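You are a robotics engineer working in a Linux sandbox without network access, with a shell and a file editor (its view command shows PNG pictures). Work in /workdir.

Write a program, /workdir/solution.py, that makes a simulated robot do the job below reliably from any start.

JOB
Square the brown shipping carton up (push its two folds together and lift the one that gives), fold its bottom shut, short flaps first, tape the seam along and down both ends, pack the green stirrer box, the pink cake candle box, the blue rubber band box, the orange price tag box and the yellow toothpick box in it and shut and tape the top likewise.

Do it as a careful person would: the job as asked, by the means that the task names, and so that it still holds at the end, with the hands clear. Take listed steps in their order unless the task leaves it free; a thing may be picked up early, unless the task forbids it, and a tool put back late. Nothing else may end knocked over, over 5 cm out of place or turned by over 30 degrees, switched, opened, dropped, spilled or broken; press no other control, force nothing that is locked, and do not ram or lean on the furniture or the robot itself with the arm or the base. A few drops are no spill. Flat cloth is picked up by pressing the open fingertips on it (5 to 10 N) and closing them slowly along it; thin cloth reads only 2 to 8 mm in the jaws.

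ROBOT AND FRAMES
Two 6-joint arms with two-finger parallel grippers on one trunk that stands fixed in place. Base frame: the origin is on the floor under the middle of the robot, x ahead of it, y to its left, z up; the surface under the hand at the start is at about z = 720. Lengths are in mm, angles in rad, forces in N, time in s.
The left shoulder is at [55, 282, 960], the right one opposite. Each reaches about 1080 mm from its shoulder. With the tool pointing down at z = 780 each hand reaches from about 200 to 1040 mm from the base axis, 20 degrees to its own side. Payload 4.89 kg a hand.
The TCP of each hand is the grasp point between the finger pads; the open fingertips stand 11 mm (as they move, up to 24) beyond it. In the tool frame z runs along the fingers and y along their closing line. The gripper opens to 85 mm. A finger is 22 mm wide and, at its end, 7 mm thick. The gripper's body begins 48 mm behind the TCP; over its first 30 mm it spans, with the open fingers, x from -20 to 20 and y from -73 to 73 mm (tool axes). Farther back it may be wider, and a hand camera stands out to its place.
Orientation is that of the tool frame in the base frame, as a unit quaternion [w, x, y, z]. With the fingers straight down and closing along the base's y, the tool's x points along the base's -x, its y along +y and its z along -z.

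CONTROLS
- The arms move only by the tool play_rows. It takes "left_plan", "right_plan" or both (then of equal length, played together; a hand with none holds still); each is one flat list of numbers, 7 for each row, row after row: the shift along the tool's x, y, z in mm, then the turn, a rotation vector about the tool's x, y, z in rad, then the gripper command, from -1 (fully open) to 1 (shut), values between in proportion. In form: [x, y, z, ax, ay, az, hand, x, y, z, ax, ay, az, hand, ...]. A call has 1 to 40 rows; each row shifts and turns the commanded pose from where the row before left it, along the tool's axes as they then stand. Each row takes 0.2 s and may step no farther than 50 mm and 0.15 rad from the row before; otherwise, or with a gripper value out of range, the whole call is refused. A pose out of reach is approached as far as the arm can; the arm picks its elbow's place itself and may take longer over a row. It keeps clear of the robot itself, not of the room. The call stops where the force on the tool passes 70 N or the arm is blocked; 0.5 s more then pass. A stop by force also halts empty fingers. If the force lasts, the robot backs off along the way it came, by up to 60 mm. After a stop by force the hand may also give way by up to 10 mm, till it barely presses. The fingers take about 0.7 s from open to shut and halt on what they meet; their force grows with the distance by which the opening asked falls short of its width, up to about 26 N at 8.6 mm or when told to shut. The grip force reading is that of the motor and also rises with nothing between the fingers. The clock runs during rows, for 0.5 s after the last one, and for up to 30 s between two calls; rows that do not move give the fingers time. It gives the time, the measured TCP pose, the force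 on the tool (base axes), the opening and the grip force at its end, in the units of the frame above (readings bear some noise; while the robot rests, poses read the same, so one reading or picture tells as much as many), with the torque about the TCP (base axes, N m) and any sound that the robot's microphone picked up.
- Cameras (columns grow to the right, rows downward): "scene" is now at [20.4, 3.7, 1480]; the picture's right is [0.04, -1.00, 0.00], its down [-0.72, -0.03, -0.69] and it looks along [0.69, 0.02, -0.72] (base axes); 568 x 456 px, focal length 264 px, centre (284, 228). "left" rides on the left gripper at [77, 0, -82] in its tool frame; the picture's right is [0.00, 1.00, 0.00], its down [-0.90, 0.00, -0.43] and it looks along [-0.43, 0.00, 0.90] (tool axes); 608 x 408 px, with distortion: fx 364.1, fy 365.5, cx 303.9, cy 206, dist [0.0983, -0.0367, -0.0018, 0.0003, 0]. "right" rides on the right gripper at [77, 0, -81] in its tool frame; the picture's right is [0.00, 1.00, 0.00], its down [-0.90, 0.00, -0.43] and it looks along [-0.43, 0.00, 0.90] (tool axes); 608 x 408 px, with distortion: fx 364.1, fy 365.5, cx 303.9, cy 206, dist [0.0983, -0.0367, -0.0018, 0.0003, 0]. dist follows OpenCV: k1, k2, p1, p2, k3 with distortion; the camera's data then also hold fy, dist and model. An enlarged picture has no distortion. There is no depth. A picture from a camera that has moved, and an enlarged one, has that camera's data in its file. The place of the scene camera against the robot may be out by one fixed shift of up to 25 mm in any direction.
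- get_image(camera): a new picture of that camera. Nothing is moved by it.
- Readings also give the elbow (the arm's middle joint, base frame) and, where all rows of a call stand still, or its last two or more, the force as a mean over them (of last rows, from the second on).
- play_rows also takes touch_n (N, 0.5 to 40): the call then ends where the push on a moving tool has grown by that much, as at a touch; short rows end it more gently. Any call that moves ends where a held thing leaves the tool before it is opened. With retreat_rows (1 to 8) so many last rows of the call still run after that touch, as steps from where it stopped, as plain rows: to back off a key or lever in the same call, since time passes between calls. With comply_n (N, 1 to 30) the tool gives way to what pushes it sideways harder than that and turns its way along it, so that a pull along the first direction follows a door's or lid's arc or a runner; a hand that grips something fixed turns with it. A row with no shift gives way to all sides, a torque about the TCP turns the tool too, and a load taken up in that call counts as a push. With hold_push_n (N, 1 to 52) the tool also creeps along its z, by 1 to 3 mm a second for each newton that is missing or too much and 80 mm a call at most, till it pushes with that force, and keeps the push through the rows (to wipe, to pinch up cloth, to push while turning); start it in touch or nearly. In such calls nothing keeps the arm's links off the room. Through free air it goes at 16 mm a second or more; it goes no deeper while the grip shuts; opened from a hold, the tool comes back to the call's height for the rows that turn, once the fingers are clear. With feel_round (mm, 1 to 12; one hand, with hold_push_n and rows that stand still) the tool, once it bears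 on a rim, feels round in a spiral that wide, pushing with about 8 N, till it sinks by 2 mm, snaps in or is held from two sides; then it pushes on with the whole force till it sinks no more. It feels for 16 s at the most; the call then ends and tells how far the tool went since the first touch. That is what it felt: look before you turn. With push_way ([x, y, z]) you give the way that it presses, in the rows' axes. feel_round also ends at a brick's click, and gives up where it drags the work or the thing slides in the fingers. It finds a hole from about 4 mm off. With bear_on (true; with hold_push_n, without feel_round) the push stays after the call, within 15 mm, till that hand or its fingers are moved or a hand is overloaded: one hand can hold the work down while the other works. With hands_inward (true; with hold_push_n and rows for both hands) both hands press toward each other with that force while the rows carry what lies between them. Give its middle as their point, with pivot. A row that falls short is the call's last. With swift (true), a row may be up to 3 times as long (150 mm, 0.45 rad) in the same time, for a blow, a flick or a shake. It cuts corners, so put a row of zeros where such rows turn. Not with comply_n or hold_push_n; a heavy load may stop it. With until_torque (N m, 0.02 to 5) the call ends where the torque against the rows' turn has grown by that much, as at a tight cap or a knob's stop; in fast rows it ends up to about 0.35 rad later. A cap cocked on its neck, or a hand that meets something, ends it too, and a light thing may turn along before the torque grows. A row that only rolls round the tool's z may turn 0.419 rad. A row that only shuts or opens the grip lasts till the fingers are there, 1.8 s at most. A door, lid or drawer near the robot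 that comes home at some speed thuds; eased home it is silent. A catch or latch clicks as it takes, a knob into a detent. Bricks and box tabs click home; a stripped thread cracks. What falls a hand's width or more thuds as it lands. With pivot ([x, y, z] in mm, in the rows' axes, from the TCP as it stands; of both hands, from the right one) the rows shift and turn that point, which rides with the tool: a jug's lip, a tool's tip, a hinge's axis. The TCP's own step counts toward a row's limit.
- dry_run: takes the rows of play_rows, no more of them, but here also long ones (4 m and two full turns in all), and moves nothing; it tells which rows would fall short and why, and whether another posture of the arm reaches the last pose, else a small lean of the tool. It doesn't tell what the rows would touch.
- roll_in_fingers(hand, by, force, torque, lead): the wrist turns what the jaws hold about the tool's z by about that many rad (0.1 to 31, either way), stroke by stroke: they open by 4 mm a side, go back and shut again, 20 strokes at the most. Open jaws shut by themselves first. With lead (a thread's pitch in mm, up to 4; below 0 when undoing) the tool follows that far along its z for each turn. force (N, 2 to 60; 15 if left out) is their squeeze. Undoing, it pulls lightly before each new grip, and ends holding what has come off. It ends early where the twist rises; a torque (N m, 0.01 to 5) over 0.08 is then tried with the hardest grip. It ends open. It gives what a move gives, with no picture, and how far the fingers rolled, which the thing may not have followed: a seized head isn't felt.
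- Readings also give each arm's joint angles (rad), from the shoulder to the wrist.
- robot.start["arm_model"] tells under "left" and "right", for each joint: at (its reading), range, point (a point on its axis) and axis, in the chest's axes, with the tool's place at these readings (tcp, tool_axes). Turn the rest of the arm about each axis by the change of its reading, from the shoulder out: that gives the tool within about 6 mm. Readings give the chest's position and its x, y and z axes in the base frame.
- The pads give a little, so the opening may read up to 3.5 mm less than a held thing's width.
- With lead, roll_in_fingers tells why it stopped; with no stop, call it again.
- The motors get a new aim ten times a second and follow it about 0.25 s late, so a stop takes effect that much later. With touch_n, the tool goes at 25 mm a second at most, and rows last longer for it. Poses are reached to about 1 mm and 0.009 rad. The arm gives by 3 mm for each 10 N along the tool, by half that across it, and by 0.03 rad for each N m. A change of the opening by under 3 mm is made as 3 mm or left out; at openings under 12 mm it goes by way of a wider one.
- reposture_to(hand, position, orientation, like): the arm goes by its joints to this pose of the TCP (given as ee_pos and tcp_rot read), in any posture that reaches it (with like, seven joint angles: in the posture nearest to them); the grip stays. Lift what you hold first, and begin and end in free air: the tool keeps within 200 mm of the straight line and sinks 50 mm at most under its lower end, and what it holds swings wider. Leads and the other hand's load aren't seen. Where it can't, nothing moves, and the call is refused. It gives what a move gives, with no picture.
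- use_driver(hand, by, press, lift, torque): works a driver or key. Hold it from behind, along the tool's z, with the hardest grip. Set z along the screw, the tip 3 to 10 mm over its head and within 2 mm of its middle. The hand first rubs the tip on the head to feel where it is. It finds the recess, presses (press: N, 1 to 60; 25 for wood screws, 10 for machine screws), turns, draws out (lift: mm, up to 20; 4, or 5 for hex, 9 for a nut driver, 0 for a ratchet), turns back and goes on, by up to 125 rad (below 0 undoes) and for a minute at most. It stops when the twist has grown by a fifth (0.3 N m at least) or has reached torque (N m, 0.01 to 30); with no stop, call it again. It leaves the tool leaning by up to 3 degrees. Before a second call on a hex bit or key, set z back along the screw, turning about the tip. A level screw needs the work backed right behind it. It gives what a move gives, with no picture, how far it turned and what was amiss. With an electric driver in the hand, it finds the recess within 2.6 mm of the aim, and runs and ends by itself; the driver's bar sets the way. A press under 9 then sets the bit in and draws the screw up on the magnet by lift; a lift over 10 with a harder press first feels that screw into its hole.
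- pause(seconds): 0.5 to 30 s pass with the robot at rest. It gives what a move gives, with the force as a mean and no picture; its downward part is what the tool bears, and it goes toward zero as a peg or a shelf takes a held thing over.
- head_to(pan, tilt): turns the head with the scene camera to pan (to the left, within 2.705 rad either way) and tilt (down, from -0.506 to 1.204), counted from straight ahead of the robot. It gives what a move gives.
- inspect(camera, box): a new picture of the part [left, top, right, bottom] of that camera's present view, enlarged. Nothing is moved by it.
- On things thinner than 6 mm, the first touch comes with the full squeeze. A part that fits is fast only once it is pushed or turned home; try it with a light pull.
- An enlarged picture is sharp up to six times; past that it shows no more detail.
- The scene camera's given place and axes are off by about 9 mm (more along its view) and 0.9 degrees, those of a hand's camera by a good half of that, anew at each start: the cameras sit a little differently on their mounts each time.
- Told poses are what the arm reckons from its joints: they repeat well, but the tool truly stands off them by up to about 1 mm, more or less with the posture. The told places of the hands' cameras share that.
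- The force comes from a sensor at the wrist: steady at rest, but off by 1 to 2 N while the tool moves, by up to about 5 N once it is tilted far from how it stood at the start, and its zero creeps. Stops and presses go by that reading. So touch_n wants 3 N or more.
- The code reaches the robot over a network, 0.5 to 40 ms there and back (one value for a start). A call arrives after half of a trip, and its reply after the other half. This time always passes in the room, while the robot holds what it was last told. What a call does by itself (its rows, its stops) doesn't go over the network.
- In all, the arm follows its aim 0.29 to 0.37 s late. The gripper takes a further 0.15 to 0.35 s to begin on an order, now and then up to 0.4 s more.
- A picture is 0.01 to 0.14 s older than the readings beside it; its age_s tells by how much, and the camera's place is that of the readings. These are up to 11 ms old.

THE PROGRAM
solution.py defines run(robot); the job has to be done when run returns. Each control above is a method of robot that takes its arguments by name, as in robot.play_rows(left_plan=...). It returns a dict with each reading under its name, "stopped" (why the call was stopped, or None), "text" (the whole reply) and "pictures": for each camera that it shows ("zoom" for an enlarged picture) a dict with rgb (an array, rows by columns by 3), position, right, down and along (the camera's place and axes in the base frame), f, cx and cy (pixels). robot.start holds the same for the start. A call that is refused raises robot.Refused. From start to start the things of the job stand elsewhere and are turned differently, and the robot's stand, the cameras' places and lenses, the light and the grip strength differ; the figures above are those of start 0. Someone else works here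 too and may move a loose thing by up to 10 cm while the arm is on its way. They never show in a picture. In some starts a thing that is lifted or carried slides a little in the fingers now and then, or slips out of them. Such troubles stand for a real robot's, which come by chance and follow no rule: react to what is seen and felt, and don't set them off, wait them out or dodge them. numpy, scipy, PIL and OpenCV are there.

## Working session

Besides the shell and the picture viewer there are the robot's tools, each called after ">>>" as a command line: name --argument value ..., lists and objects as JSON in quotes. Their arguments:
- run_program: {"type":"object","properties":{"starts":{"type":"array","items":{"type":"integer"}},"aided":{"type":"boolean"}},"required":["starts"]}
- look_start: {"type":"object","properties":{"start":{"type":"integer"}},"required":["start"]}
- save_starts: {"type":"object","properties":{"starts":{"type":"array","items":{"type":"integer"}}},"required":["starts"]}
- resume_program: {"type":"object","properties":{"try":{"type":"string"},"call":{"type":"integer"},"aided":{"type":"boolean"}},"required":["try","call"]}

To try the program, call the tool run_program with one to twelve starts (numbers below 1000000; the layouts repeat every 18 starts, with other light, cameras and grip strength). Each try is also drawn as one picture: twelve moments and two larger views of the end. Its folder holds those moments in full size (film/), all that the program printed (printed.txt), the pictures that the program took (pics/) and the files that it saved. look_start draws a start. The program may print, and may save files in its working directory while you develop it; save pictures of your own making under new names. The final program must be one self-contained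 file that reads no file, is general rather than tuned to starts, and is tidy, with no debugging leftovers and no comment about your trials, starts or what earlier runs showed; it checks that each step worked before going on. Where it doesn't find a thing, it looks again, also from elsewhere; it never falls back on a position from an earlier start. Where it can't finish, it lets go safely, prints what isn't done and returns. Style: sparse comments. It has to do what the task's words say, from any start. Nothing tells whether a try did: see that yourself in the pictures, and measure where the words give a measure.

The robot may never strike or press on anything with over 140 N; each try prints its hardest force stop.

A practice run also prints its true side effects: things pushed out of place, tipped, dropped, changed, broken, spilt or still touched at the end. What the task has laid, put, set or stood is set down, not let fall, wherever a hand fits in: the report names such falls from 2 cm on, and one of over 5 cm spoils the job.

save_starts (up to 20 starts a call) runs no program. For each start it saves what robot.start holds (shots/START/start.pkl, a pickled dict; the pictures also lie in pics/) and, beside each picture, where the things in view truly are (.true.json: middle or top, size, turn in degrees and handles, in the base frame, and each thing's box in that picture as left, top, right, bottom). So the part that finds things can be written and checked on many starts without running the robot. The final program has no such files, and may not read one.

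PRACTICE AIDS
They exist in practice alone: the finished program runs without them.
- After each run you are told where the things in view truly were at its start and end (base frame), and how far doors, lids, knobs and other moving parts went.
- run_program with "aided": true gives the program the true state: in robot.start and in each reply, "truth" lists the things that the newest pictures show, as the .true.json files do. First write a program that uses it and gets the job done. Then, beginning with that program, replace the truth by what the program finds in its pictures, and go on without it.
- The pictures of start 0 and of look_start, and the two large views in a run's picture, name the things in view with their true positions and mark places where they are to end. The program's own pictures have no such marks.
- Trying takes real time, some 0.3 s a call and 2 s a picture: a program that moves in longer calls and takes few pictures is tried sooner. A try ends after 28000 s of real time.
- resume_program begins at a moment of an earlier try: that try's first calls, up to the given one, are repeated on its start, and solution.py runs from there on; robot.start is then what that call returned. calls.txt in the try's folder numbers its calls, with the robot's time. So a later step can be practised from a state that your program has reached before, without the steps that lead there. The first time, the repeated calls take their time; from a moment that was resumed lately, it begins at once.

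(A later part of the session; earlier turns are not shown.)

```bash
cd /workdir; cat dev/things.py dev/eyes.py
```

```text
# ---------------------------------------------------------------- the things of the job

TABLE = 720.

# The carton: half length and width to the middle of the card, which is 2 * SKIN thick.
HALF_X, HALF_Y, SKIN, FLAP = 106.75, 71.75, 1.75, 70.
SHORT_HINGE, LONG_HINGE = 47., 51.  # from the middle of the walls
OPEN_END, SHUT_END, END_WALL = LONG_HINGE + FLAP, LONG_HINGE + SKIN, HALF_X + SKIN
SHORT_FLAP, LONG_FLAP = 134., 204.

GOODS = {'green': (118, 45, 30), 'pink': (100, 50, 26), 'blue': (75, 52, 34),
         'orange': (82, 40, 28), 'yellow': (75, 42, 30)}
BOARDS, BOARD_TOP = {'left': (330, 150), 'right': (180, 110)}, TABLE + 12

# The gun's frame: x along the handle toward the roller, z up as it lies.
HANDLE, HUB, ROLLER, ROLLER_R = V(-86, -18, 0), V(37.5, 11.5, 27), V(141.5, -49, 0), 12.
GUN_MIDDLE, HANDLE_GAP = TABLE + 29, 22.
GUN_GRIP, GUN_AXES = V(-50, -18, 2), Ry(-45) @ DOWN

# hue, its spread, least saturation, least value
COLOURS = {'wood': (38, 14, 0.22, 0.35), 'rim': (30, 16, 0.35, 0.12), 'tape': (32, 9, 0.6, 0.12), 'red': (2, 12, 0.55, 0.22),
           'green': (128, 38, 0.19, 0.12), 'pink': (338, 24, 0.17, 0.2), 'blue': (221, 12, 0.3, 0.14),
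           'orange': (23, 8, 0.56, 0.25), 'yellow': (50, 11, 0.6, 0.18)}


class Frame:
    def __init__(self, origin, yaw, pitch=0., roll=0.):
        self.o, self.yaw, self.pitch, self.R = V(*origin), yaw, pitch, Rz(yaw) @ Ry(pitch) @ Rx(roll)

    def __call__(self, x, y, z=0.):
        return self.o + self.R @ V(x, y, z)

    def local(self, point):
        return (point - self.o) @ self.R

    def near(self, other, distance, turn):
        return np.linalg.norm((self.o - other.o)[:2]) < distance and abs(wrap(self.yaw - other.yaw)) < turn


# A model makes a shape of its figures, which begin with x, y and yaw.

def board_model(hand):
    return lambda x: [block(V(x[0], x[1], (TABLE + BOARD_TOP) / 2 + sum(x[3:])), Rz(x[2]), (*BOARDS[hand], BOARD_TOP - TABLE))]


def flat_model(x):
    """The two upper panels of the folded carton, which gapes a little."""
    at = Frame((x[0], x[1], TABLE), x[2])
    return [block(at(0, -70, 12.5), at.R, (2 * OPEN_END, LONG_FLAP, 0)),
            block(at(0, 105, 9.7), at.R @ Rx(-2.3), (2 * (SHORT_HINGE + FLAP), SHORT_FLAP, 0))]


def lying_model(far_end):
    """The carton on an end wall, open toward the robot. Further figure: its skew."""
    def model(x):
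        axes = Rz(x[2]) @ np.array([[1, 0, 0], [0, 1, sin(x[3])], [0, 0, cos(x[3])]])
        middle = V(x[0], x[1], TABLE + END_WALL) + axes @ V((far_end - OPEN_END + 2) / 2, 0, 0)
        return [block(middle, axes, (far_end + OPEN_END - 2, 2 * (HALF_Y + SKIN), 2 * END_WALL))]
    return model


def standing_model(lower_end):
    """Further figures: its skew and, unless it is shut, the inward angles of the left and the right flap."""
    def model(x):
        o, R = V(x[0], x[1], TABLE + lower_end), Rz(x[2]) @ np.array([[1, -sin(x[3]), 0], [0, cos(x[3]), 0], [0, 0, 1]])
        low, high, width = 4 - lower_end, SHORT_HINGE + SKIN, 2 * (HALF_Y + SKIN)
        shape = [block(o + UP * (low + high) / 2, R, (2 * END_WALL, width, high - low))]
        for s, angle in zip((1, -1), x[4:]):
            flap = R @ Rx(s * angle)
            shape += [block(o + R @ V(0, s * HALF_Y, LONG_HINGE) + flap[:, 2] * FLAP / 2, flap, (LONG_FLAP, 2 * SKIN, FLAP)),
                      block(o + R @ V(s * HALF_X, 0, SHORT_HINGE + FLAP / 2), R, (2 * SKIN, SHORT_FLAP, FLAP))]
        return shape if len(x) > 4 else shape + [block(o + UP * LONG_HINGE, R, (LONG_FLAP, width, 2 * SKIN))]
    return model


def goods_model(size):
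    """Further figures: z, pitch and roll."""
    return lambda x: [block(V(x[0], x[1], x[3]), Rz(x[2]) @ Ry(x[4]) @ Rx(x[5]), size)]


# ---------------------------------------------------------------- finding things

def grid(xs, ys, zs):
    return np.stack(np.meshgrid(xs, ys, zs, indexing='ij'), -1).reshape(-1, 3)


def extent(view, pixels, z):
    """Middle, yaw, length and width of a patch that lies at height z."""
    (x, y), (a, b), angle = cv2.minAreaRect(np.float32(view.back(pixels, z)[:, :2]))
    return V(x, y, z), wrap(angle + 90 * (b > a)), max(a, b), min(a, b)


class Map:
    """The table from above, as one view shows it."""
    CELL = 4.

    def __init__(self, view, z):
        self.view = view
        self.places = np.dstack(np.meshgrid(np.arange(420, 1200, self.CELL), np.arange(-760, 560, self.CELL), [z], indexing='ij'))

    def cover(self, *colours):
        return self.view.sample(np.float32(np.max([self.view.mask(c) for c in colours], 0)), self.view.project(self.places))

    def beyond(self, x, size, places=None):
        offsets = (self.places[..., :2] if places is None else places) - x[:2]
        return np.max(abs(offsets @ Rz(x[2])[:2, :2]) - V(*size) / 2, -1)

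    def rectangle(self, cover, size, turn):
        """The x, y and yaw of the rectangle that suits the cover best."""
        n = int(np.hypot(*size) / 2 / self.CELL) + 6
        offsets, best = np.moveaxis(np.mgrid[-n:n + 1, -n:n + 1], 0, -1) * self.CELL, (-1, None)
        for yaw in range(-turn, turn + 1, 3):
            out = self.beyond(V(0, 0, yaw), size, offsets)
            body, rim, ring = out < 0, (out < 0) & (out > -16), (out > 0) & (out < 12)
            kernel = np.float32(body / body.sum() + rim / rim.sum() - ring / ring.sum())
            score = cv2.filter2D(cover, -1, kernel, borderType=cv2.BORDER_CONSTANT)
            if score.max() > best[0]:
                best = score.max(), V(*self.places.reshape(-1, 3)[score.argmax(), :2], yaw)
        return best[1]


class Eyes:
    """Each finder returns None where the pictures do not bear it out."""

    def __init__(self, robot, arms):
        self.robot, self.arms = robot, arms
        self.fix = {camera: np.zeros(6) for camera in ('scene',) + HANDS}
        robot.head_to(pan=0., tilt=0.8)
        arms.rest()
        self.whole = View(robot.get_image(camera='scene')['pictures']['scene'], self.fix['scene'])

    def forget(self):
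        for fix in self.fix.values():
            fix[:] = 0

    def hands(self, *hands):
        self.arms.rest()
        return [View(self.robot.get_image(camera=h)['pictures'][h], self.fix[h]) for h in hands]

    def scene(self, shape, margin):
        """An enlarged picture of the shape and its surroundings."""
        pixels = self.whole.project(corners([(middle, axes, half + margin) for middle, axes, half in shape]))
        box = np.clip([pixels.min(0), pixels.max(0)], 0, self.whole.size).ravel()
        return View(self.robot.inspect(camera='scene', box=[int(v) for v in box])['pictures']['zoom'], self.fix['scene'])

    def table(self):
        return self.scene([block(V(800, -130, TABLE), np.eye(3), (520, 1040, 0))], 10)

    def boards(self, view):
        """Rough places of the goods boards, one on either side of the flat carton."""
        above, size = Map(view, BOARD_TOP - 3), (2 * OPEN_END, 350)
        flat = above.rectangle(above.cover('wood'), size, 45)
        cover = above.cover('wood', *GOODS) * (above.beyond(flat, size) > 3)
        beside = lambda hand: abs(above.places[..., 1] - flat[1] - SIDE[hand] * 320) < 200
        return {h: above.rectangle(np.float32(cover * beside(h)), BOARDS[h], 24) for h in HANDS}

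    def calibrate(self, sightings, rough):
        """Corrects the three cameras so that all (hand, view) pairs agree on that hand's board; returns the boards."""
        def shapes(x):
            for i, fix in enumerate(self.fix.values()):
                fix[:] = x[6 + 6 * i:12 + 6 * i]
            return {h: board_model(h)(x[3 * i:3 * i + 3]) for i, h in enumerate(HANDS)}

        def misses(x):
            shape = shapes(x)
            return np.concatenate([line.misses(shape[h]) for h, line in lines])

        prior = x = np.r_[rough['left'], rough['right'], np.zeros(18)]
        spread = np.r_[[50, 50, 10] * 2, [15] * 3, [12] * 3, ([4] * 3 + [7] * 3) * 2]
        lines = []
        for hand, view in sightings:
            model = board_model(hand)
            seen, share = max((fit(model, search(model, (*rough[hand], z), [view], 54, 5), (15, 15, 3, 10), [view])
                               for z in (-20, -7, 7, 20)), key=lambda found: found[1])
            log('board', hand, seen, share)
            if share > 0.55:
                lines.append((hand, Outline(view, model(seen)).snap(2)))
        if len(lines) < len(sightings) - 1:
            return None
        for _ in range(3):
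            x = solve(misses, x, prior, spread)
            shape = shapes(x)
            lines = [(h, Outline(view, shape[h]).snap(1.5)) for h, view in sightings]
        log('calibrated', x, V(*[100 * line.found(shape[h]) / line.asked for h, line in lines]))
        if all(line.found(shape[h]) > 0.5 * line.asked for h, line in lines):
            self.seen_boards = {h: Frame((*x[3 * i:3 * i + 2], BOARD_TOP), x[3 * i + 2]) for i, h in enumerate(HANDS)}
            return self.seen_boards

    def floor(self, point):
        on_board = any(np.all(2 * abs(board.local(point)[:2]) < BOARDS[h]) for h, board in self.seen_boards.items())
        return BOARD_TOP if on_board else TABLE

    def front_edge(self, view, behind):
        """Where the table's wooden rim lies, this side of the given x."""
        above = Map(view, TABLE)
        xs, ys = above.places[:, 0, 0], above.places[0, :, 1]
        rim = (above.cover('rim')[:, abs(ys + 130) < 400].mean(1) > 0.75) & (xs < behind)
        return xs[rim].max() + Map.CELL / 2 if rim.any() else None

    def flat(self):
        above = Map(self.table(), TABLE + 10)
        x = above.rectangle(above.cover('wood'), (2 * OPEN_END, 350), 45)
        views = [self.scene(flat_model(x), 50)]
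        x, share = fit(flat_model, search(flat_model, x, views, (72, 30), 6), (5, 5, 3), views)
        log('flat', x, share)
        if share > 0.4:
            return Frame((x[0], x[1], TABLE), x[2])

    def carton(self, model, guess, more, hands=()):
        """The carton's figures; more holds first guesses of those after the yaw."""
        start = V(*guess.o[:2], guess.yaw, *more)
        near = hands and self.hands(*hands)
        for span, turn, step in ((27, 9, 3.), (120, 30, 6.)):
            views = near or [self.scene(model(start), span)]
            x = search(model, start, views, span, turn, step)
            x, share = fit(model, x, (6, 6, 3, 5, 8, 8)[:len(x)], views, reaches=(6, 4, 3, 2, 1.5))
            log('carton', x, share)
            if share > (0.28 if hands else 0.48):
                return x

    def goods_at(self, name, size, x, views, span, turn):
        """Fits a box near x; returns how well it shows, and its figures."""
        model = goods_model(size)
        x = search(model, x, views, span, turn, 2.)
        x, share = fit(model, x, (5, 5, 5, 0.3, 0.7, 0.1), views, reaches=(3, 3, 2, 1.5))
        middle, axes, half = model(x)[0]
        top = middle + (grid(np.linspace(-0.9, 0.9, 15), np.linspace(-0.85, 0.85, 9), [1]) * half) @ axes.T
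        coloured = max(view.share(view.mask(name), top) for view in views)
        label = max(view.share(np.uint8((view.hsv[..., 1] < 0.25) & (view.hsv[..., 2] > 0.45)), top) for view in views)
        return share * min(1, coloured / 0.16) * min(1, coloured + label + 0.3) * (1 if label > 0.1 else 0.75), x

    def goods_near(self, name, thing, size, view):
        worth, x = self.goods_at(name, size, (*thing.o[:2], thing.yaw, thing.o[2], thing.pitch, 0), [view], 16, 12)
        log(name, 'near', x, worth)
        if worth > 0.65:
            return Frame((x[0], x[1], x[3]), x[2], x[4]), size
        return self.goods(name, [view], [thing.o[2] - size[2] / 2], size != GOODS[name])

    def goods(self, name, views, levels=(BOARD_TOP, TABLE), fallen=False, enough=0.55):
        """Looks for a box that rests at one of these levels; returns its frame and its size in that frame."""
        a, b, c = GOODS[name]
        best = enough, None, None
        for size, level in product(((a, b, c), (a, c, b), (b, c, a))[:3 if fallen else 1], levels):
            tried = []
            for middle, yaw, length, width in (extent(view, pixels, level + 0.75 * size[2])
                                               for view in views for pixels in view.blobs(name, level + size[2], 300)[:3]):
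                if 0.5 * size[0] < length < a + 55 and all(np.linalg.norm(middle - t) > 20 for t in tried) and best[0] < 0.88:
                    tried.append(middle)
                    for turn in (0, 90)[:2 if width > 0.7 * length else 1]:
                        worth, x = self.goods_at(name, size, (*middle[:2], yaw + turn, level + size[2] / 2, 0, 0), views, 18, 36)
                        worth -= 0.05 * (size[1] != b) + 0.13 * (level in (TABLE, BOARD_TOP) and level != self.floor(middle))
                        log(name, size, x, worth)
                        best = max(best, (worth, x, size), key=lambda found: found[0])
        _, x, size = best
        return size and (Frame((x[0], x[1], x[3]), x[2], x[4]), size)

    def room(self, thing, size, view):
        """Where along the box the fingers keep farthest off its neighbours."""
        taken = cv2.morphologyEx(np.max([view.mask(c) for c in (*GOODS, 'red')], 0), cv2.MORPH_CLOSE, np.ones((9, 9), np.uint8))
        beside, most = size[1] / 2 + np.arange(8, 25, 4), min(size[0] / 2 - 16, 68 - size[0] / 2)
        fingers = lambda x: thing.o + grid(x + np.arange(-14, 15, 4), np.r_[beside, -beside], [size[2] / 2 - 6]) @ thing.R.T
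        return min(np.linspace(-most, most, 7), key=lambda x: view.share(taken, fingers(x)) + 0.001 * abs(x))

    def held(self, name, size, hand, usual):
        """Where a held box sits: its middle in the tool's axes, and how far it is turned between the fingers."""
        view, = self.hands(hand)
        p, R = self.arms.pose(hand)
        mask = cv2.medianBlur(view.mask(name), 7)
        patches = [c for c in cv2.findContours(mask, cv2.RETR_EXTERNAL, cv2.CHAIN_APPROX_NONE)[0]
                   if cv2.contourArea(c) > 500 and abs(c[..., 0].mean() - view.centre[0]) < 90]
        hull = cv2.convexHull(np.vstack(patches))[:, 0] if patches else np.zeros((1, 2))
        rim = np.vstack([np.linspace(a, b, int(np.linalg.norm(b - a) / 8) + 1, False) for a, b in zip(hull, np.roll(hull, 1, 0))])
        rim = rim[view.inside(rim, 4)]
        if len(rim) < 30:
            return usual
        rim = view.rays(rim) @ view.axes

        def misses(x):
            points = (corners([block(p + R @ x[:3], R @ Ry(x[3]), size)]) - view.eye) @ view.axes
            return (rim @ ConvexHull(points[:, :2] / points[:, 2:]).equations.T).max(1) * view.focal[0] / 3

        x = solve(misses, usual, usual, V(4, 1, 3, 3))
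        log('held', usual, x - usual, np.median(abs(misses(x))), np.mean(abs(misses(x)) < 1))
        return x * V(1, 0, 1, 1) if np.mean(abs(misses(x)) < 1) > 0.7 else usual

    def gun(self, view):
        """By its red handle and the red hub of its roll."""
        patches = view.blobs('red', GUN_MIDDLE, 1200)
        handles = [e for e in (extent(view, p, GUN_MIDDLE) for p in patches) if 110 < e[2] < 185 and e[3] < 65]
        hubs = [e for e in (extent(view, p, GUN_MIDDLE + HUB[2]) for p in patches) if 55 < e[3] and e[2] < 85]
        for handle, along, _, _ in handles:
            for hub, _, _, _ in hubs:
                seen, known = (hub - handle)[:2], (HUB - HANDLE)[:2]
                yaw = wrap(np.degrees(np.arctan2(*seen[::-1]) - np.arctan2(*known[::-1])), 360)
                if abs(np.linalg.norm(seen) - np.linalg.norm(known)) < 14 and abs(wrap(yaw - along)) < 10:
                    return Frame((hub + handle - Rz(yaw) @ (HUB + HANDLE)) / 2, yaw)

    def roller(self, place, axes):
        """How far the held gun's roller is from this place, along the gun's x and z."""
        view = self.scene([block(place, axes, (0, 0, 0))], 70)
        axis = axes[:, 2]
        toward = view.eye - place - axis * ((view.eye - place) @ axis)
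        toward /= np.linalg.norm(toward)
        down = np.cross(axis, toward) * np.sign(np.cross(axis, toward) @ axes[:, 0])
        steps = np.arange(-70, 70.1, 0.5)
        points = place + 0.8 * ROLLER_R * toward + steps[:, None, None] * down + steps[:, None] * axis
        cover = view.sample(np.float32(view.mask('tape')), view.project(points))
        t, s = np.mgrid[-20:20.1:0.5, -32:32.1:0.5]
        band = (t < ROLLER_R) & (abs(s) < 24)
        zones = (band & (t > -8), 1), ((t > ROLLER_R) & (abs(s) < 24), -0.5), ((abs(t - 2) < 10) & (abs(s) > 24), -0.5)
        score = cv2.filter2D(cover, -1, np.float32(sum(zone * weight / zone.sum() for zone, weight in zones)))[80:-80, 80:-80]
        row, column = np.unravel_index(score.argmax(), score.shape)
        log('roller', steps[80 + row] / (down @ axes[:, 0]), steps[80 + column], score.max())
        if score.max() > 0.6:
            return V(steps[80 + row] / (down @ axes[:, 0]), steps[80 + column])

    def taped(self, view, box, xs, zs):
        """The share of these places (z from the top) that have tape on both sides of the seam."""
        mask = view.mask('tape')
        shares = [view.share(mask, box.o + grid([x], [-14, -9, 9, 14], [SHUT_END + z]) @ box.R.T) for x in xs for z in zs]
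        log('tape', ''.join(str(int(s * 4)) for s in shares))
        return np.mean(V(*shares) > 0.6)
```

```bash
cd /workdir; cat dev/job.py
```

```text
# ---------------------------------------------------------------- the job

FOOT = 90.  # where the lower middle crease of the flat carton ends, from its middle
BITE = 17.  # how far the fingertips reach down the goods
CARRY = TABLE + SHUT_END + OPEN_END + 45


def on_flap(angle, radius, lean=0.):
    """(inward, up) from the hinge of a fingertip that pushes a flap's outer face; 0 degrees is upright."""
    if angle >= -lean:
        return V(radius * sin(angle) - SKIN * cos(angle), radius * cos(angle) + SKIN * sin(angle))
    return on_flap(angle, FLAP, -angle) + (FLAP - radius) * V(sin(lean), -cos(lean))


def arc(start, end, step=8.):
    return np.linspace(start, end, int(np.ceil(abs(end - start) / step)) + 1)[1:]


def in_reach(hand, pose):
    wrist = pose[0] - 242 * pose[1][:, 2]
    return np.linalg.norm(wrist - V(60, 420 * SIDE[hand], 960)) < 897


class Job:
    def __init__(self, robot):
        self.arms = Arms(robot)
        self.eyes = Eyes(robot, self.arms)
        self.put_back = None

    def both(self, *pairs, **options):
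        return self.arms.move(*map(list, zip(*pairs)), **options)

    def clear(self):
        """Hands high, out of the scene camera's way."""
        self.arms.move(left=(V(660, 300, TABLE + 450), DOWN, OPEN), right=(V(660, -260, TABLE + 450), DOWN, OPEN))

    def park(self):
        """Fingers down beside the carton: the way between postures that lie half a turn apart."""
        self.arms.move(**{h: (V(self.edge + 90, self.lane + SIDE[h] * 240, TABLE + 260), DOWN) for h in HANDS})

    def survey(self):
        a, e = self.arms, self.eyes
        for distance in (380, 340, 420):
            self.clear()
            whole = e.table()
            rough = e.boards(whole)
            sightings = [(h, e.scene(board_model(h)(rough[h]), 50)) for h in HANDS]
            for turn, back, inward in ((50, 20, -10), (0, 0, 60), (-90, 20, 40)):
                a.move(**{h: looking_at(V(rough[h][0] - back, rough[h][1] - SIDE[h] * inward, BOARD_TOP),
                                        Rz(SIDE[h] * turn) @ DOWN, distance) for h in HANDS})
                sightings += zip(HANDS, e.hands(*HANDS))
            self.boards = e.calibrate(sightings, rough)
            self.edge = self.boards and e.front_edge(whole, self.boards['left'](-160, 0)[0])
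            if self.edge:
                break
            e.forget()
        else:
            raise Trouble('the goods boards and the table edge were not found')
        self.gun = e.gun(whole)
        self.lane = max(-118., (self.boards['left'](0, -75)[1] + self.boards['right'](0, 55)[1]) / 2)
        self.spot = np.clip(700., self.edge + 100, self.edge + 140), self.lane
        log('survey', self.edge, self.lane, self.gun and (self.gun.o, self.gun.yaw))

    def at_spot(self, height):
        return Frame((*self.spot, TABLE + height), 0)

    def see_carton(self, model, guess, more, hands=()):
        """Finds the carton again; returns its frame and its further figures."""
        x = self.eyes.carton(model, guess, more, hands)
        if x is None:
            if hands:
                self.arms.move(right=looking_at(guess(-30, 0, SHUT_END), flat_side('right', 30), 380))
            else:
                self.park()
                self.arms.move(**{h: looking_at(guess.o, flat_side(h, 15), 440) for h in HANDS})
            x = self.eyes.carton(model, guess, more, HANDS)
            if not hands:
                self.park()
        if x is None:
            raise Trouble('the carton is not to be seen as it should be')
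        return Frame((x[0], x[1], guess.o[2]), x[2]), x[3:]

    def see_standing(self, guess, *flaps, hands=()):
        box, more = self.see_carton(standing_model(guess.o[2] - TABLE), guess, (0, *flaps), hands)
        if abs(more[0]) > 12:
            raise Trouble('the carton is out of square')
        box.flaps = more[1:]
        return box

    # ---- squaring up

    def see_flat(self):
        flat = self.eyes.flat()
        if not flat:
            self.clear()
            flat = self.eyes.flat()
        if not flat:
            raise Trouble('the flat carton was not found')
        return flat

    def lay_out(self):
        """Slides the flat carton to where there is room for a hand at each fold."""
        a, board = self.arms, self.boards['right']
        goal = Frame((board(-90, 55)[0] + 12, max(board(-90, 55)[1], board(50, 55)[1]) + 179, TABLE), 0)
        grip = lambda f, z: tip_at(f(0, 0, z), f.R @ DOWN, OPEN)
        flat = self.see_flat()
        for tries in range(7):
            miss = goal.o - flat.o
            if np.all(abs(V(*miss[:2], flat.yaw)) < V(5, 3, 1.5) * (1 + 0.15 * max(0, tries - 2))):
                return flat
            a.move(right=[grip(flat, 120), grip(flat, 26)] if a.aim['right'][0][2] > TABLE + 150 else grip(flat, 26))
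            before, flat = flat, self.see_flat()
            if not flat.near(before, 10, 4) or not a.move(right=grip(flat, 2), step=5, touch=4):
                a.move(right=grip(before, 160))
                continue
            z = a.aim['right'][0][2] - reach(OPEN) - TABLE - 5
            end = Frame(goal.o + np.clip(0.08 * miss, -8, 8), np.clip(-0.2 * flat.yaw, -2, 2))
            a.move(right=[grip(flat, z), grip(end, z)], step=14, turn=0.04)
            a.move(right=grip(end, 70))
            flat = self.see_flat()
        raise Trouble('the flat carton could not be slid into place')

    def square_up(self):
        for _ in range(3):
            flat = self.lay_out()
            if self.push_open(flat):
                guess = Frame(flat(0, FOOT - 55, END_WALL), flat.yaw)
                self.box, (skew,) = self.see_carton(lying_model(OPEN_END), guess, (0,))
                if abs(skew) > 20:
                    raise Trouble('the carton sprang back')
                return
        raise Trouble('the flat carton does not stay in its place')

    def push_open(self, flat):
        """Pushes the folds together, lifts the left one, and bends the creases past square so that they stay."""
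        a = self.arms

        def fold(hand, y, z, lean):
            x, gap = (-4, 44.) if hand == 'left' else (-32, SHUT)
            return tip_at(flat(x, y, z), flat.R @ flat_side(hand, lean), gap, -11)

        a.move(left=[fold('left', 179, 90, 2), fold('left', 179, 18, 2)],
               right=[fold('right', -183, 90, -1), fold('right', -183, 18, -1)])
        again = self.eyes.flat()
        if again and not again.near(flat, 7, 3):
            a.move(**{h: a.by(h, 150 * UP) for h in HANDS})
            self.park()
            return False
        a.move(left=fold('left', 179, -4, 2), step=4, touch=3)
        floor = a.pose('left')[0][2] - fold('left', 179, 0.5, 2)[0][2]
        log('floor', floor)
        a.move(left=fold('left', 179, floor + 3.5, 2), right=fold('right', -183, floor + 1.2, -1), step=8)

        def opened(angle):
            """The hands at the two folds, with the left wall pair standing at this angle."""
            foot = V(np.interp(angle, [0, 20, 80], [-35, -35, FOOT]), 3.5)
            high, low = foot + 210 * V(cos(angle), sin(angle)), foot - V(140, 0)
            span = np.linalg.norm(high - low)
            press = max(5., span - 328) / 2
            high = high + (low - high) / span * press
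            lean = np.interp(angle, [0, 30, 100], [-1, -1, 42])
            lift = 1.2 + 22 * max(0., sin(lean))
            slack = 3.5 * sin(angle) - min(press, np.interp(angle, [40, 90], [12, 1])) + lift * max(0., -cos(angle))
            return fold('left', high[0], floor + high[1], 2), fold('right', low[0] - slack, floor + lift, lean)

        a.move(*opened(0), step=3)
        log('push', a.force('left'), a.force('right'))
        for angles in (arc(0, 12, 2), arc(12, 40, 4), arc(40, 100, 5)):
            self.both(*map(opened, angles), step=20)
            log('opened', angles[-1], a.force('left'), a.force('right'), note(self))

        def on_top(angle, above):
            point = flat(-4, FOOT + 210 * cos(angle) - 62, floor + 3.5 + 210 * sin(angle) + above)
            return tip_at(point, flat.R @ flat_side('right', 32), 44., 11)

        a.move(right=[fold('right', -112, 60, 30), fold('right', -120, 240, 22), on_top(100, 40), on_top(100, 14)])
        log('alone', a.force('left'), note(self))
        if not a.move(right=on_top(100, -8), step=3, touch=3):
            raise Trouble('the carton did not stand up')
        top = (a.aim['right'][0] - on_top(100, 0)[0])[2]
        a.move(right=on_top(100, top - 3), step=3)
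        log('top', top, a.force('left'), a.force('right'), note(self))
        a.move(left=[a.by('left', V(0, 15, 5)), a.by('left', V(0, 70, 40))], step=20)
        log('right alone', a.force('right'), note(self))
        bent = lambda angle: on_top(angle, top - np.interp(angle, [100, 125], [3, 1]))
        a.move(right=[bent(t) for t in arc(100, 116, 4)])
        log('over', a.force('right'), note(self))
        a.move(right=[bent(t) for t in arc(116, 134, 4)])
        log('over', a.force('right'), note(self))
        a.rest(8)
        a.move(right=[bent(t) for t in arc(134, 86, 4)])
        log('back', a.force('right'), note(self))
        a.move(right=[on_top(84, 10), on_top(84, 50)], step=10)
        self.park()
        log('rest', note(self))
        return True

    # ---- turning over

    def tumble(self, start, goal, below, ahead, roll=-45):
        """Takes the carton between both hands and turns it by a quarter, its near end going up."""
        a = self.arms

        def palms(frame, roll, half):
            poses = []
            for s in (1, -1):
                out, up = V(0, s, 0), Ry(roll) @ UP
                z, x = -cos(30) * out - sin(30) * up, -sin(30) * out + cos(30) * up
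                poses.append(tip_at(frame(0, s * half), frame.R @ np.array([x, np.cross(z, x), z]).T, 50., 11))
            return poses

        raised = lambda f, z: Frame(f.o + z * UP, f.yaw)
        hold = HALF_Y + SKIN - 4
        self.both(palms(raised(start, 110), roll / 2, 120), palms(start, roll, 100))
        self.both(palms(start, roll, hold), step=6)
        log('squeeze', a.force('left'), a.force('right'))
        way = []
        for t in np.r_[0, arc(0, 90, 7.5)]:
            o = start.o + (goal.o - start.o) * t / 90
            o[2] = TABLE + below * cos(t) + ahead * sin(t) + 8
            way.append(palms(Frame(o, start.yaw + (goal.yaw - start.yaw) * t / 90), t + roll, hold))
        self.both(*way, step=30)
        log('turned', a.force('left'), a.force('right'))
        self.both(palms(raised(goal, -0.5), 90 + roll, hold), step=3)
        self.both(palms(goal, 90 + roll, 85), step=6)
        self.both(palms(raised(goal, 100), 10, 120))
        log('tumbled', note(self))

    def stand_bottom_up(self):
        self.tumble(self.box, self.at_spot(OPEN_END), END_WALL, OPEN_END)
        self.park()
        self.box = self.see_standing(self.at_spot(OPEN_END), 0, 0)

    def turn_over(self):
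        self.park()
        self.tumble(self.see_standing(self.box), self.at_spot(END_WALL), OPEN_END, END_WALL)
        lying, _ = self.see_carton(lying_model(SHUT_END), self.at_spot(END_WALL), (0,))
        self.tumble(lying, self.at_spot(SHUT_END), END_WALL, SHUT_END, -60)
        self.park()
        self.box = self.see_standing(self.at_spot(SHUT_END), 0, 0)

    # ---- flaps

    def rest_beside(self, *hands):
        self.arms.move(**{h: (self.box(-20, SIDE[h] * 250, OPEN_END + 80), flat_side(h)) for h in hands or HANDS})

    def spread(self):
        """Bends the long flaps outward, which makes room for the hands' cameras."""
        a, box = self.arms, self.box

        def inside(angle, radius=50., clear=0.):
            out, up = on_flap(angle, radius) - V(clear, 0)
            return [tip_at(box(0, SIDE[h] * (HALF_Y + out), LONG_HINGE + up), box.R @ flat_side(h, 22), SHUT, 11)
                    for h in HANDS]

        self.both(inside(0, 130, 0), inside(0, 90, 16), inside(0, 50, 16))
        self.both(*map(inside, arc(0, 100)), step=15)
        log('spread', a.force('left'), a.force('right'), note(self))
        self.both(*map(inside, arc(100, 40, 10)), inside(15, 130))
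        self.rest_beside()
        self.box = self.see_standing(box, -47, -47)

    def gather(self):
        """Brings the spread long flaps upright again."""
        a, box = self.arms, self.box

        def outside(angle, clear=0.):
            inward, up = on_flap(angle, 58) - V(clear, 0)
            return [tip_at(box(0, SIDE[h] * (HALF_Y - inward), LONG_HINGE + up), box.R @ flat_side(h, 3), SHUT, -11)
                    for h in HANDS]

        self.both([shifted(p, 90 * UP) for p in outside(-65, 12)], outside(-65, 12))
        self.both(*map(outside, arc(-65, 6)), step=12)
        log('gather', a.force('left'), a.force('right'), note(self))
        a.rest(4)
        self.both(*map(outside, arc(6, -45, 10)), [shifted(p, 80 * UP) for p in outside(-45, 12)])
        self.box = self.see_standing(box, -10, -10)

    def shut(self):
        """Folds the short flaps, then the long ones; ends with the left hand holding both long flaps down."""
        a, box = self.arms, self.box

        def near(angle, radius=62., clear=0.):
            inward, up = on_flap(angle, radius) - V(clear, 0)
            return tip_at(box(inward - HALF_X, 34, SHORT_HINGE + up), box.R @ flat_side('left', 12), OPEN, 11, -OPEN / 2)

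        def far(angle, radius=44., clear=0.):
            inward, up = on_flap(angle, radius) - V(clear, 0)
            return tip_at(box(HALF_X - inward, -40, SHORT_HINGE + up), box.R @ flat_side('right', 12), SHUT, 11, 6.5)

        def backing(angle, radius=48., clear=0.):
            inward, up = on_flap(angle, radius) - V(clear, 0)
            return tip_at(box(inward - HALF_X, -5, SHORT_HINGE + up), box.R @ Ry(-42) @ DOWN, 54., -11)

        a.move(left=[shifted(backing(0, 90, 50), V(0, 120, 0)), backing(0, 60, 40), backing(0, 48, 16)],
               right=[shifted(far(0, 100), V(-40, -160, 0)), shifted(far(0, 50, 20), V(0, -100, 0)), far(0, 44, 20)])
        log('ready', note(self))
        a.move(left=[backing(t) for t in np.r_[0, arc(0, 48)]], right=[far(t) for t in np.r_[0, arc(0, 48)]], step=10)
        log('half', a.force('left'), a.force('right'), note(self))
        a.move(right=[far(t) for t in arc(48, 94)], step=15)
        log('far', a.force('left'), a.force('right'), note(self))
        a.move(left=[backing(t) for t in arc(48, 8, 10)] + [backing(0, 110, 20), near(0, 125, 10), near(0, 52, 10)])
        log('again', a.force('left'), a.force('right'), note(self))
        a.move(left=[near(t, np.interp(t, [0, 48], [52, 62])) for t in arc(0, 90, 7)], step=15)
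        log('near', a.force('left'), a.force('right'), note(self))
        a.move(right=[far(94, 44), shifted(far(90), V(0, -5, 95))], left=shifted(near(90), -3.5 * UP))
        log('short', a.force('left'), a.lag('left'), note(self))

        def right_flap(angle, press):
            """The fingers' end bears on the flap's top edge, which keeps the carton from sliding away."""
< truncated lines 313-367 >
....move(right=above)
            view, = e.hands('right')
            if view.share(view.mask('red'), gun(*HUB) + grid([-20, 0, 20], [-20, 0, 20], [0])) < 0.6:
                continue
            a.move(right=close)
            if not a.move(right=(p,), step=20, touch=8):
                a.grip('right', SHUT)
            log('gun', a.gap('right'), a.force('right'))
            if abs(a.gap('right') - HANDLE_GAP) > 3:
                a.grip('right', 60.)
                a.move(right=[close, above])
                continue
            upright = V(self.edge + 170, self.lane - 185, TABLE + 420), Ry(85) @ Rx(90) @ GUN_AXES
            self.gun_way = [(p, R), (p + V(0, 0, 50), R), (p + V(20, 60, 95), R), upright]
            self.put_back = self.put_gun
            for pose in self.gun_way[1:]:
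                if self.has_gun():
                    a.move(right=pose)
            if self.has_gun():
                return
        raise Trouble('the tape gun could not be taken')

    def has_gun(self):
        if self.arms.gap('right') < HANDLE_GAP - 7:
            self.put_back = None
        return self.put_back is not None

    def put_gun(self):
        a, self.put_back = self.arms, None
        p = self.gun_way[0][0]
        a.move(right=self.gun_way[:0:-1] + [(p + 24 * UP,)])
        a.move(right=(p - 10 * UP,), step=3, touch=4)
        log('gun down', a.aim['right'][0] - p)
        a.grip('right', 60.)
        a.move(right=[(p + V(-10, 0, 50),), (p + V(20, 50, 105),), (p + V(20, 150, 200), DOWN)])

    def bear(self, hand, free, force):
        """Presses down with this force."""
        a = self.arms
        for _ in range(6):
            missing = force - (a.force(hand) - free)[2]
            if abs(missing) < 2:
                return
            a.go(hand, a.by(hand, -np.clip(missing / 2.4, -4, 4) * UP), step=4)

    def hold(self, pose, force):
        """The left hand comes down on the shut flaps."""
        a = self.arms
        a.move(left=[shifted(pose, 50 * UP), shifted(pose, 12 * UP)])
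        free = a.force('left')
        a.move(left=shifted(pose, -3 * UP), step=4)
        self.bear('left', free, force)

    def hold_seam(self):
        self.hold(tip_at(self.box(-80, 0, SHUT_END), self.box.R @ Ry(-30) @ DOWN, 54., 11), 17)

    def gun_in_hand(self):
        """How far the gun has turned between the fingers, and the way from its roller to the grip."""
        a = self.arms
        for shift in (V(0, 0, 0), V(-40, -40, -20), V(20, -50, 30)):
            a.move(right=shifted(self.gun_way[-1], shift))
            a.rest()
            p, R = a.pose('right')
            axes, lever = R @ GUN_AXES.T, ROLLER - GUN_GRIP
            off = self.eyes.roller(p + axes @ lever, axes)
            if off is not None:
                lever += V(off[0], 0, off[1])
                sag = np.degrees(np.arctan2(-lever[2], lever[0]))
                return sag, -Ry(-sag) @ lever
        raise Trouble('the roller of the tape gun is not to be seen')

    def draw_strip(self):
        """One strip toward the robot: up the far end, along the seam, down the near end. False if none came off."""
        a, box = self.arms, self.box
        end, top, low = END_WALL + ROLLER_R, SHUT_END + ROLLER_R, SHUT_END - 58
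        sag, lever = self.gun_in_hand()
        log('sag', sag, lever)

        def gun(x, z, lean):
            axes = box.R @ Ry(90 - lean) @ Rx(90)
            return box(x, 0, z) + axes @ lever, axes @ Ry(-sag) @ GUN_AXES, SHUT

        def roller():
            p, R = a.pose('right')
            return box.local(p - R @ (Ry(-sag) @ GUN_AXES).T @ lever)

        def roll(stations, into, give, off):
            """Runs the roller through (x, z, lean, force); off is how far the aim lies inside the face."""
            for i, (x, z, lean, force) in enumerate(stations):
                for _ in range(9):
                    a.move(right=gun(*V(x, z) + off * into, lean), step=7)
                    push = -(box.R.T @ (a.force('right') - free))[[0, 2]] @ into
                    log('  roll %.0f %.0f off %.1f push %.1f gap %.1f' % (x, z, off, push, a.gap('right')), roller(), a.force('left'))
                    off += give * np.clip(force - push, -4, 4) + (2 if push < 1 else 0)
                    if abs(force - push) < 1.5 or i and push > 3:
                        break
                else:
                    raise Trouble('the roller does not bear on the carton')
            return off

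        a.move(right=[gun(end + 14, top + 35, 5), gun(end + 14, low, 5)])
        free = a.force('right')
        roll([(end, z, 5, 5.5) for z in (low, low + 18, low + 36, low + 50)], V(-1, 0), 1.4, 4)
        far = roller()[0] - ROLLER_R + 2.5
        a.move(right=[gun(far + 14, low + 52, 5), gun(far + 14, top + 6, 5), gun(far - 10, top + 6, 8)], step=7)
        free = a.force('right')
        down = roll([(far - x, top, 8, 9) for x in (10, 45, 75, 105, 135)], V(0, -1), 0.42, 2)
        beside = box(40, 165, SHUT_END + 95), box.R @ flat_side('left', 25), OPEN
        a.move(left=[a.by('left', V(-15, 0, 40)), shifted(beside, V(-110, 0, 0)), beside])
        if not self.eyes.taped(*self.eyes.hands('left'), box, range(35, 100, 10), [0]):
            a.move(left=[shifted(beside, V(-110, 0, 0)), (box(-110, 40, SHUT_END + 80), box.R @ Ry(-30) @ DOWN, 54.)])
            self.hold_seam()
            a.move(right=gun(far - 120, top + 45, 5))
            return False
        down = roll([(far - x, top, t, f) for x, t, f in ((145, 12, 8.5), (165, 24, 8), (185, 36, 7), (205, 48, 6.5))], V(0, -1), 0.45, down)
        self.hold(tip_at(box(35, 40, SHUT_END), box.R @ flat_side('left', 25), 54., 11), 16)
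        near = far - 2 * END_WALL
        a.move(right=[gun(near - 10, top - down, 48), gun(near - 20, top - down - 2, 48), gun(near - 20, SHUT_END - 6, 48)], step=5)
        free = a.force('right')
        roll([(near - ROLLER_R, z, 48, 5.5) for z in (SHUT_END - 7, low + 36, low + 18, low)], V(1, 0), 1.1, 4)
        a.move(right=[gun(near - 26, low, 48), gun(near - 38, low + 12, 36), gun(near - 38, SHUT_END - 10, 22), gun(near - 35, top + 45, 5)], step=25)
        a.move(left=[a.by('left', V(0, 10, 30)), a.by('left', V(-40, 170, 100))])
        a.move(right=self.gun_way[-1])
        return True

    def tape(self):
        e = self.eyes
        for _ in range(3):
            if not self.has_gun():
                self.take_gun()
            if self.draw_strip():
                self.box = box = self.see_standing(self.box)
                view = e.scene(standing_model(box.o[2] - TABLE)((*box.o[:2], box.yaw, 0)), 10)
                if min(e.taped(view, box, range(-98, 99, 7), [0]), e.taped(view, box, [-END_WALL], range(-40, -7, 4))) == 1:
                    return self.put_gun()
                self.arms.move(left=(box(-110, 40, SHUT_END + 90), box.R @ Ry(-30) @ DOWN, 54.))
                self.hold_seam()
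        raise Trouble('the tape does not lie along the whole seam')

    # ---- packing

    def seek(self, name, tops, stage):
        """Looks for one of the goods, more thoroughly at each stage."""
        a, e = self.arms, self.eyes
        levels = BOARD_TOP, TABLE
        if stage == 0:
            return e.goods(name, [e.table()], enough=0.7)
        if stage == 2:
            a.move(left=(self.box(0, 0, OPEN_END + 90), flat_side('left'), OPEN))
            views, levels = e.hands('left'), {TABLE + 4 * SKIN, *tops.values()}
        else:
            a.move(**{h: (V(min(self.boards[h].o[0], 800), self.lane + SIDE[h] * (260 if stage == 1 else 190), CARRY + 50 * stage),
                          flat_side(h), OPEN) for h in HANDS})
            views = e.hands(*HANDS) + [e.table()]
        found = e.goods(name, views, levels, fallen=True)
        self.rest_beside()
        return found

    def grasp(self, hand, thing, size, along=0.):
        """The poses above and at a box, to take it across its width; they lean as far as the arm's reach needs."""
        level = thing.R @ Rz(wrap(thing.yaw + 90 - 30 * SIDE[hand]) + 30 * SIDE[hand] - thing.yaw) @ flat_side(hand)
        for about_x, about_y in sorted(product(range(-24, 25, 3), repeat=2), key=np.linalg.norm):
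            p, R, _ = tip_at(thing(along, 0, size[2] / 2 - BITE), level @ Rx(about_x) @ Ry(about_y), size[1])
            poses = [(p - back * R[:, 2], R, size[1] + 15 + abs(about_x) / 3) for back in (105, 40, 0)]
            if all(in_reach(hand, pose) for pose in poses):
                return poses
        raise Trouble('a box lies out of reach')

    def pick(self, hand, name, thing, size):
        """Takes the box and lifts it; returns its size and its seat in the hand, or None."""
        a, e, seat = self.arms, self.eyes, None
        a.go(hand, (V(min(thing.o[0], 820), thing.o[1], CARRY), flat_side(hand)))
        for _ in range(3):
            a.go(hand, self.grasp(hand, thing, size)[0])
            view, = e.hands(hand)
            before, (thing, size) = thing, e.goods_near(name, thing, size, view) or (None, size)
            if not thing or thing.near(before, 14, 12):
                break
        if thing:
            above, close, at = self.grasp(hand, thing, size, e.room(thing, size, view))
            a.go(hand, close)
            if not a.go(hand, at, step=15, touch=5):
                a.grip(hand, SHUT)
            log(name, 'gap', a.gap(hand), thing.o, thing.yaw)
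            if abs(a.gap(hand) - size[1] + 1.5) < 4:
                x, _, z = thing.R[:, 0] @ at[1]
                seat = np.r_[(thing.o - at[0]) @ at[1] * V(1, 0, 1), np.degrees(np.arctan(-z / x))]
                self.put_back = lambda: self.set_down(hand, above[:2], at, size)
            else:
                a.grip(hand, at[2])
            a.go(hand, above[:2], step=30)
        a.go(hand, (V(min(a.aim[hand][0][0], 820), a.aim[hand][0][1], CARRY), flat_side(hand)))
        if seat is not None and a.gap(hand) > size[1] - 7:
            return size, seat

    def set_down(self, hand, above, at, size):
        a = self.arms
        a.go(hand, [(V(*a.aim[hand][0][:2], CARRY),), (V(*above[0][:2], CARRY),), above])
        a.go(hand, at[:2], step=10, touch=3)
        a.grip(hand, size[1] + 12.)
        a.go(hand, above)

    def place(self, hand, name, size, seat, end, level):
        """Sets the held box down across the carton, at one end; returns where it is seen there."""
        a, e = self.arms, self.eyes
        for tries in range(3):
            self.box = box = self.see_standing(self.box, *self.box.flaps)
            over = V(*box(-25, 0)[:2], CARRY), box.R @ flat_side(hand)
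            a.go(hand, over)
            if a.gap(hand) < size[1] - 7:
                return None
            seat = e.held(name, size, hand, seat)
            tilt, play = np.clip(seat[3], -6, 6), max(0, 62 - size[0] / 2)
            aside = np.clip(SIDE[hand] * seat[0], -play, play)
            lying = Frame(V(*box(end * min(46, 70 - size[1] / 2), aside)[:2], level + size[2] / 2), box.yaw + 90)
            # The hand leans toward the middle, so that its body clears the end wall.
            for lean in (7, 11, 15)[:2 + end]:
                R = box.R @ Ry(-lean * end) @ flat_side(hand) @ Ry(-tilt)
                p = lying.o + UP * (1.5 + size[1] / 2 * sin(lean) + size[0] / 2 * abs(sin(seat[3] - tilt))) - R @ seat[:3]
                if in_reach(hand, (p, R)):
                    break
            above = p - 105 * R[:, 2], R
            a.go(hand, above, step=25)
            a.go(hand, (p,), step=15, touch=3.5)
            short = a.aim[hand][0][2] - p[2]
            log(name, 'down', short, seat, lean, a.force(hand))
            if short < 10 + 4 * tries:
                a.grip(hand, size[1] + 6.)
                self.put_back = None
                a.go(hand, [(a.aim[hand][0] - 30 * R[:, 2],), above, over], step=30)
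                a.go(hand, shifted(over, 25 * UP) + (OPEN,))
                return e.goods_near(name, lying, size, *e.hands(hand))
            a.go(hand, [above, over], step=25)
            self.rest_beside(hand)
        raise Trouble('the %s box does not go into the carton' % name)

    def pack(self):
        """Two stacks, one on each of the bottom's short flaps."""
        self.spread()
        tops = {end: TABLE + 4 * SKIN for end in (1, -1)}
        for name, end in zip(GOODS, (1, -1, 1, -1, -1)):
            found, stage = None, 0
            for _ in range(9):
                if not found:
                    found, stage = self.seek(name, tops, stage % 4), stage + 1
                    continue
                thing, size = found
                x, y, _ = self.box.local(thing.o)
                if abs(x) < HALF_X and abs(y) < HALF_Y:
                    break
                if tops[end] + size[2] > TABLE + SHUT_END + SHORT_HINGE:
                    end = min(tops, key=tops.get)
                hand, found = 'left' if y > 0 else 'right', None
                held = self.pick(hand, name, thing, size)
                if held:
                    found, stage = self.place(hand, name, *held, end, tops[end]), 2
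                self.put_back = None
                self.rest_beside(hand)
            else:
                raise Trouble('the %s box could not be packed' % name)
            points = corners([block(thing.o, thing.R, size)])
            for side in tops:
                if (side * self.box.local(points)[:, 0]).max() > 22:
                    stacked = tops[side] + size[2]
                    tops[side] = stacked if abs(points[:, 2].max() - stacked) < 8 else max(tops[side], points[:, 2].max())
            log(name, 'packed', self.box.local(thing.o), tops, note(self, name))
        self.box = self.see_standing(self.box, *self.box.flaps)
        self.gather()

    def let_go(self):
        """Lays down what is held and takes the hands away."""
        a = self.arms
        raised = lambda hand: a.go(hand, a.by(hand, UP * np.clip(TABLE + 330 - a.aim[hand][0][2], 40, 180)), step=20)
        for action in (lambda: raised('right'), lambda: raised('left'), self.put_back):
            try:
                action and action()
            except (Trouble, a.robot.Refused) as trouble:
                print('While letting go:', trouble)


def run(robot):
    job = Job(robot)
    steps = [('find the things', job.survey), ('square the carton up', job.square_up), ('stand it bottom up', job.stand_bottom_up),
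             ('shut the bottom', job.shut), ('tape the bottom', job.tape), ('turn it over', job.turn_over),
             ('pack the goods', job.pack), ('shut the top', job.shut), ('tape the top', job.tape)]
    for i, (_, step) in enumerate(steps):
        try:
            step()
        except (Trouble, robot.Refused) as trouble:
            job.let_go()
            print('Stopped, because %s. Not done: %s.' % (trouble, ', '.join(name for name, _ in steps[i:])))
            return
    print('The carton is packed, shut and taped.')
```

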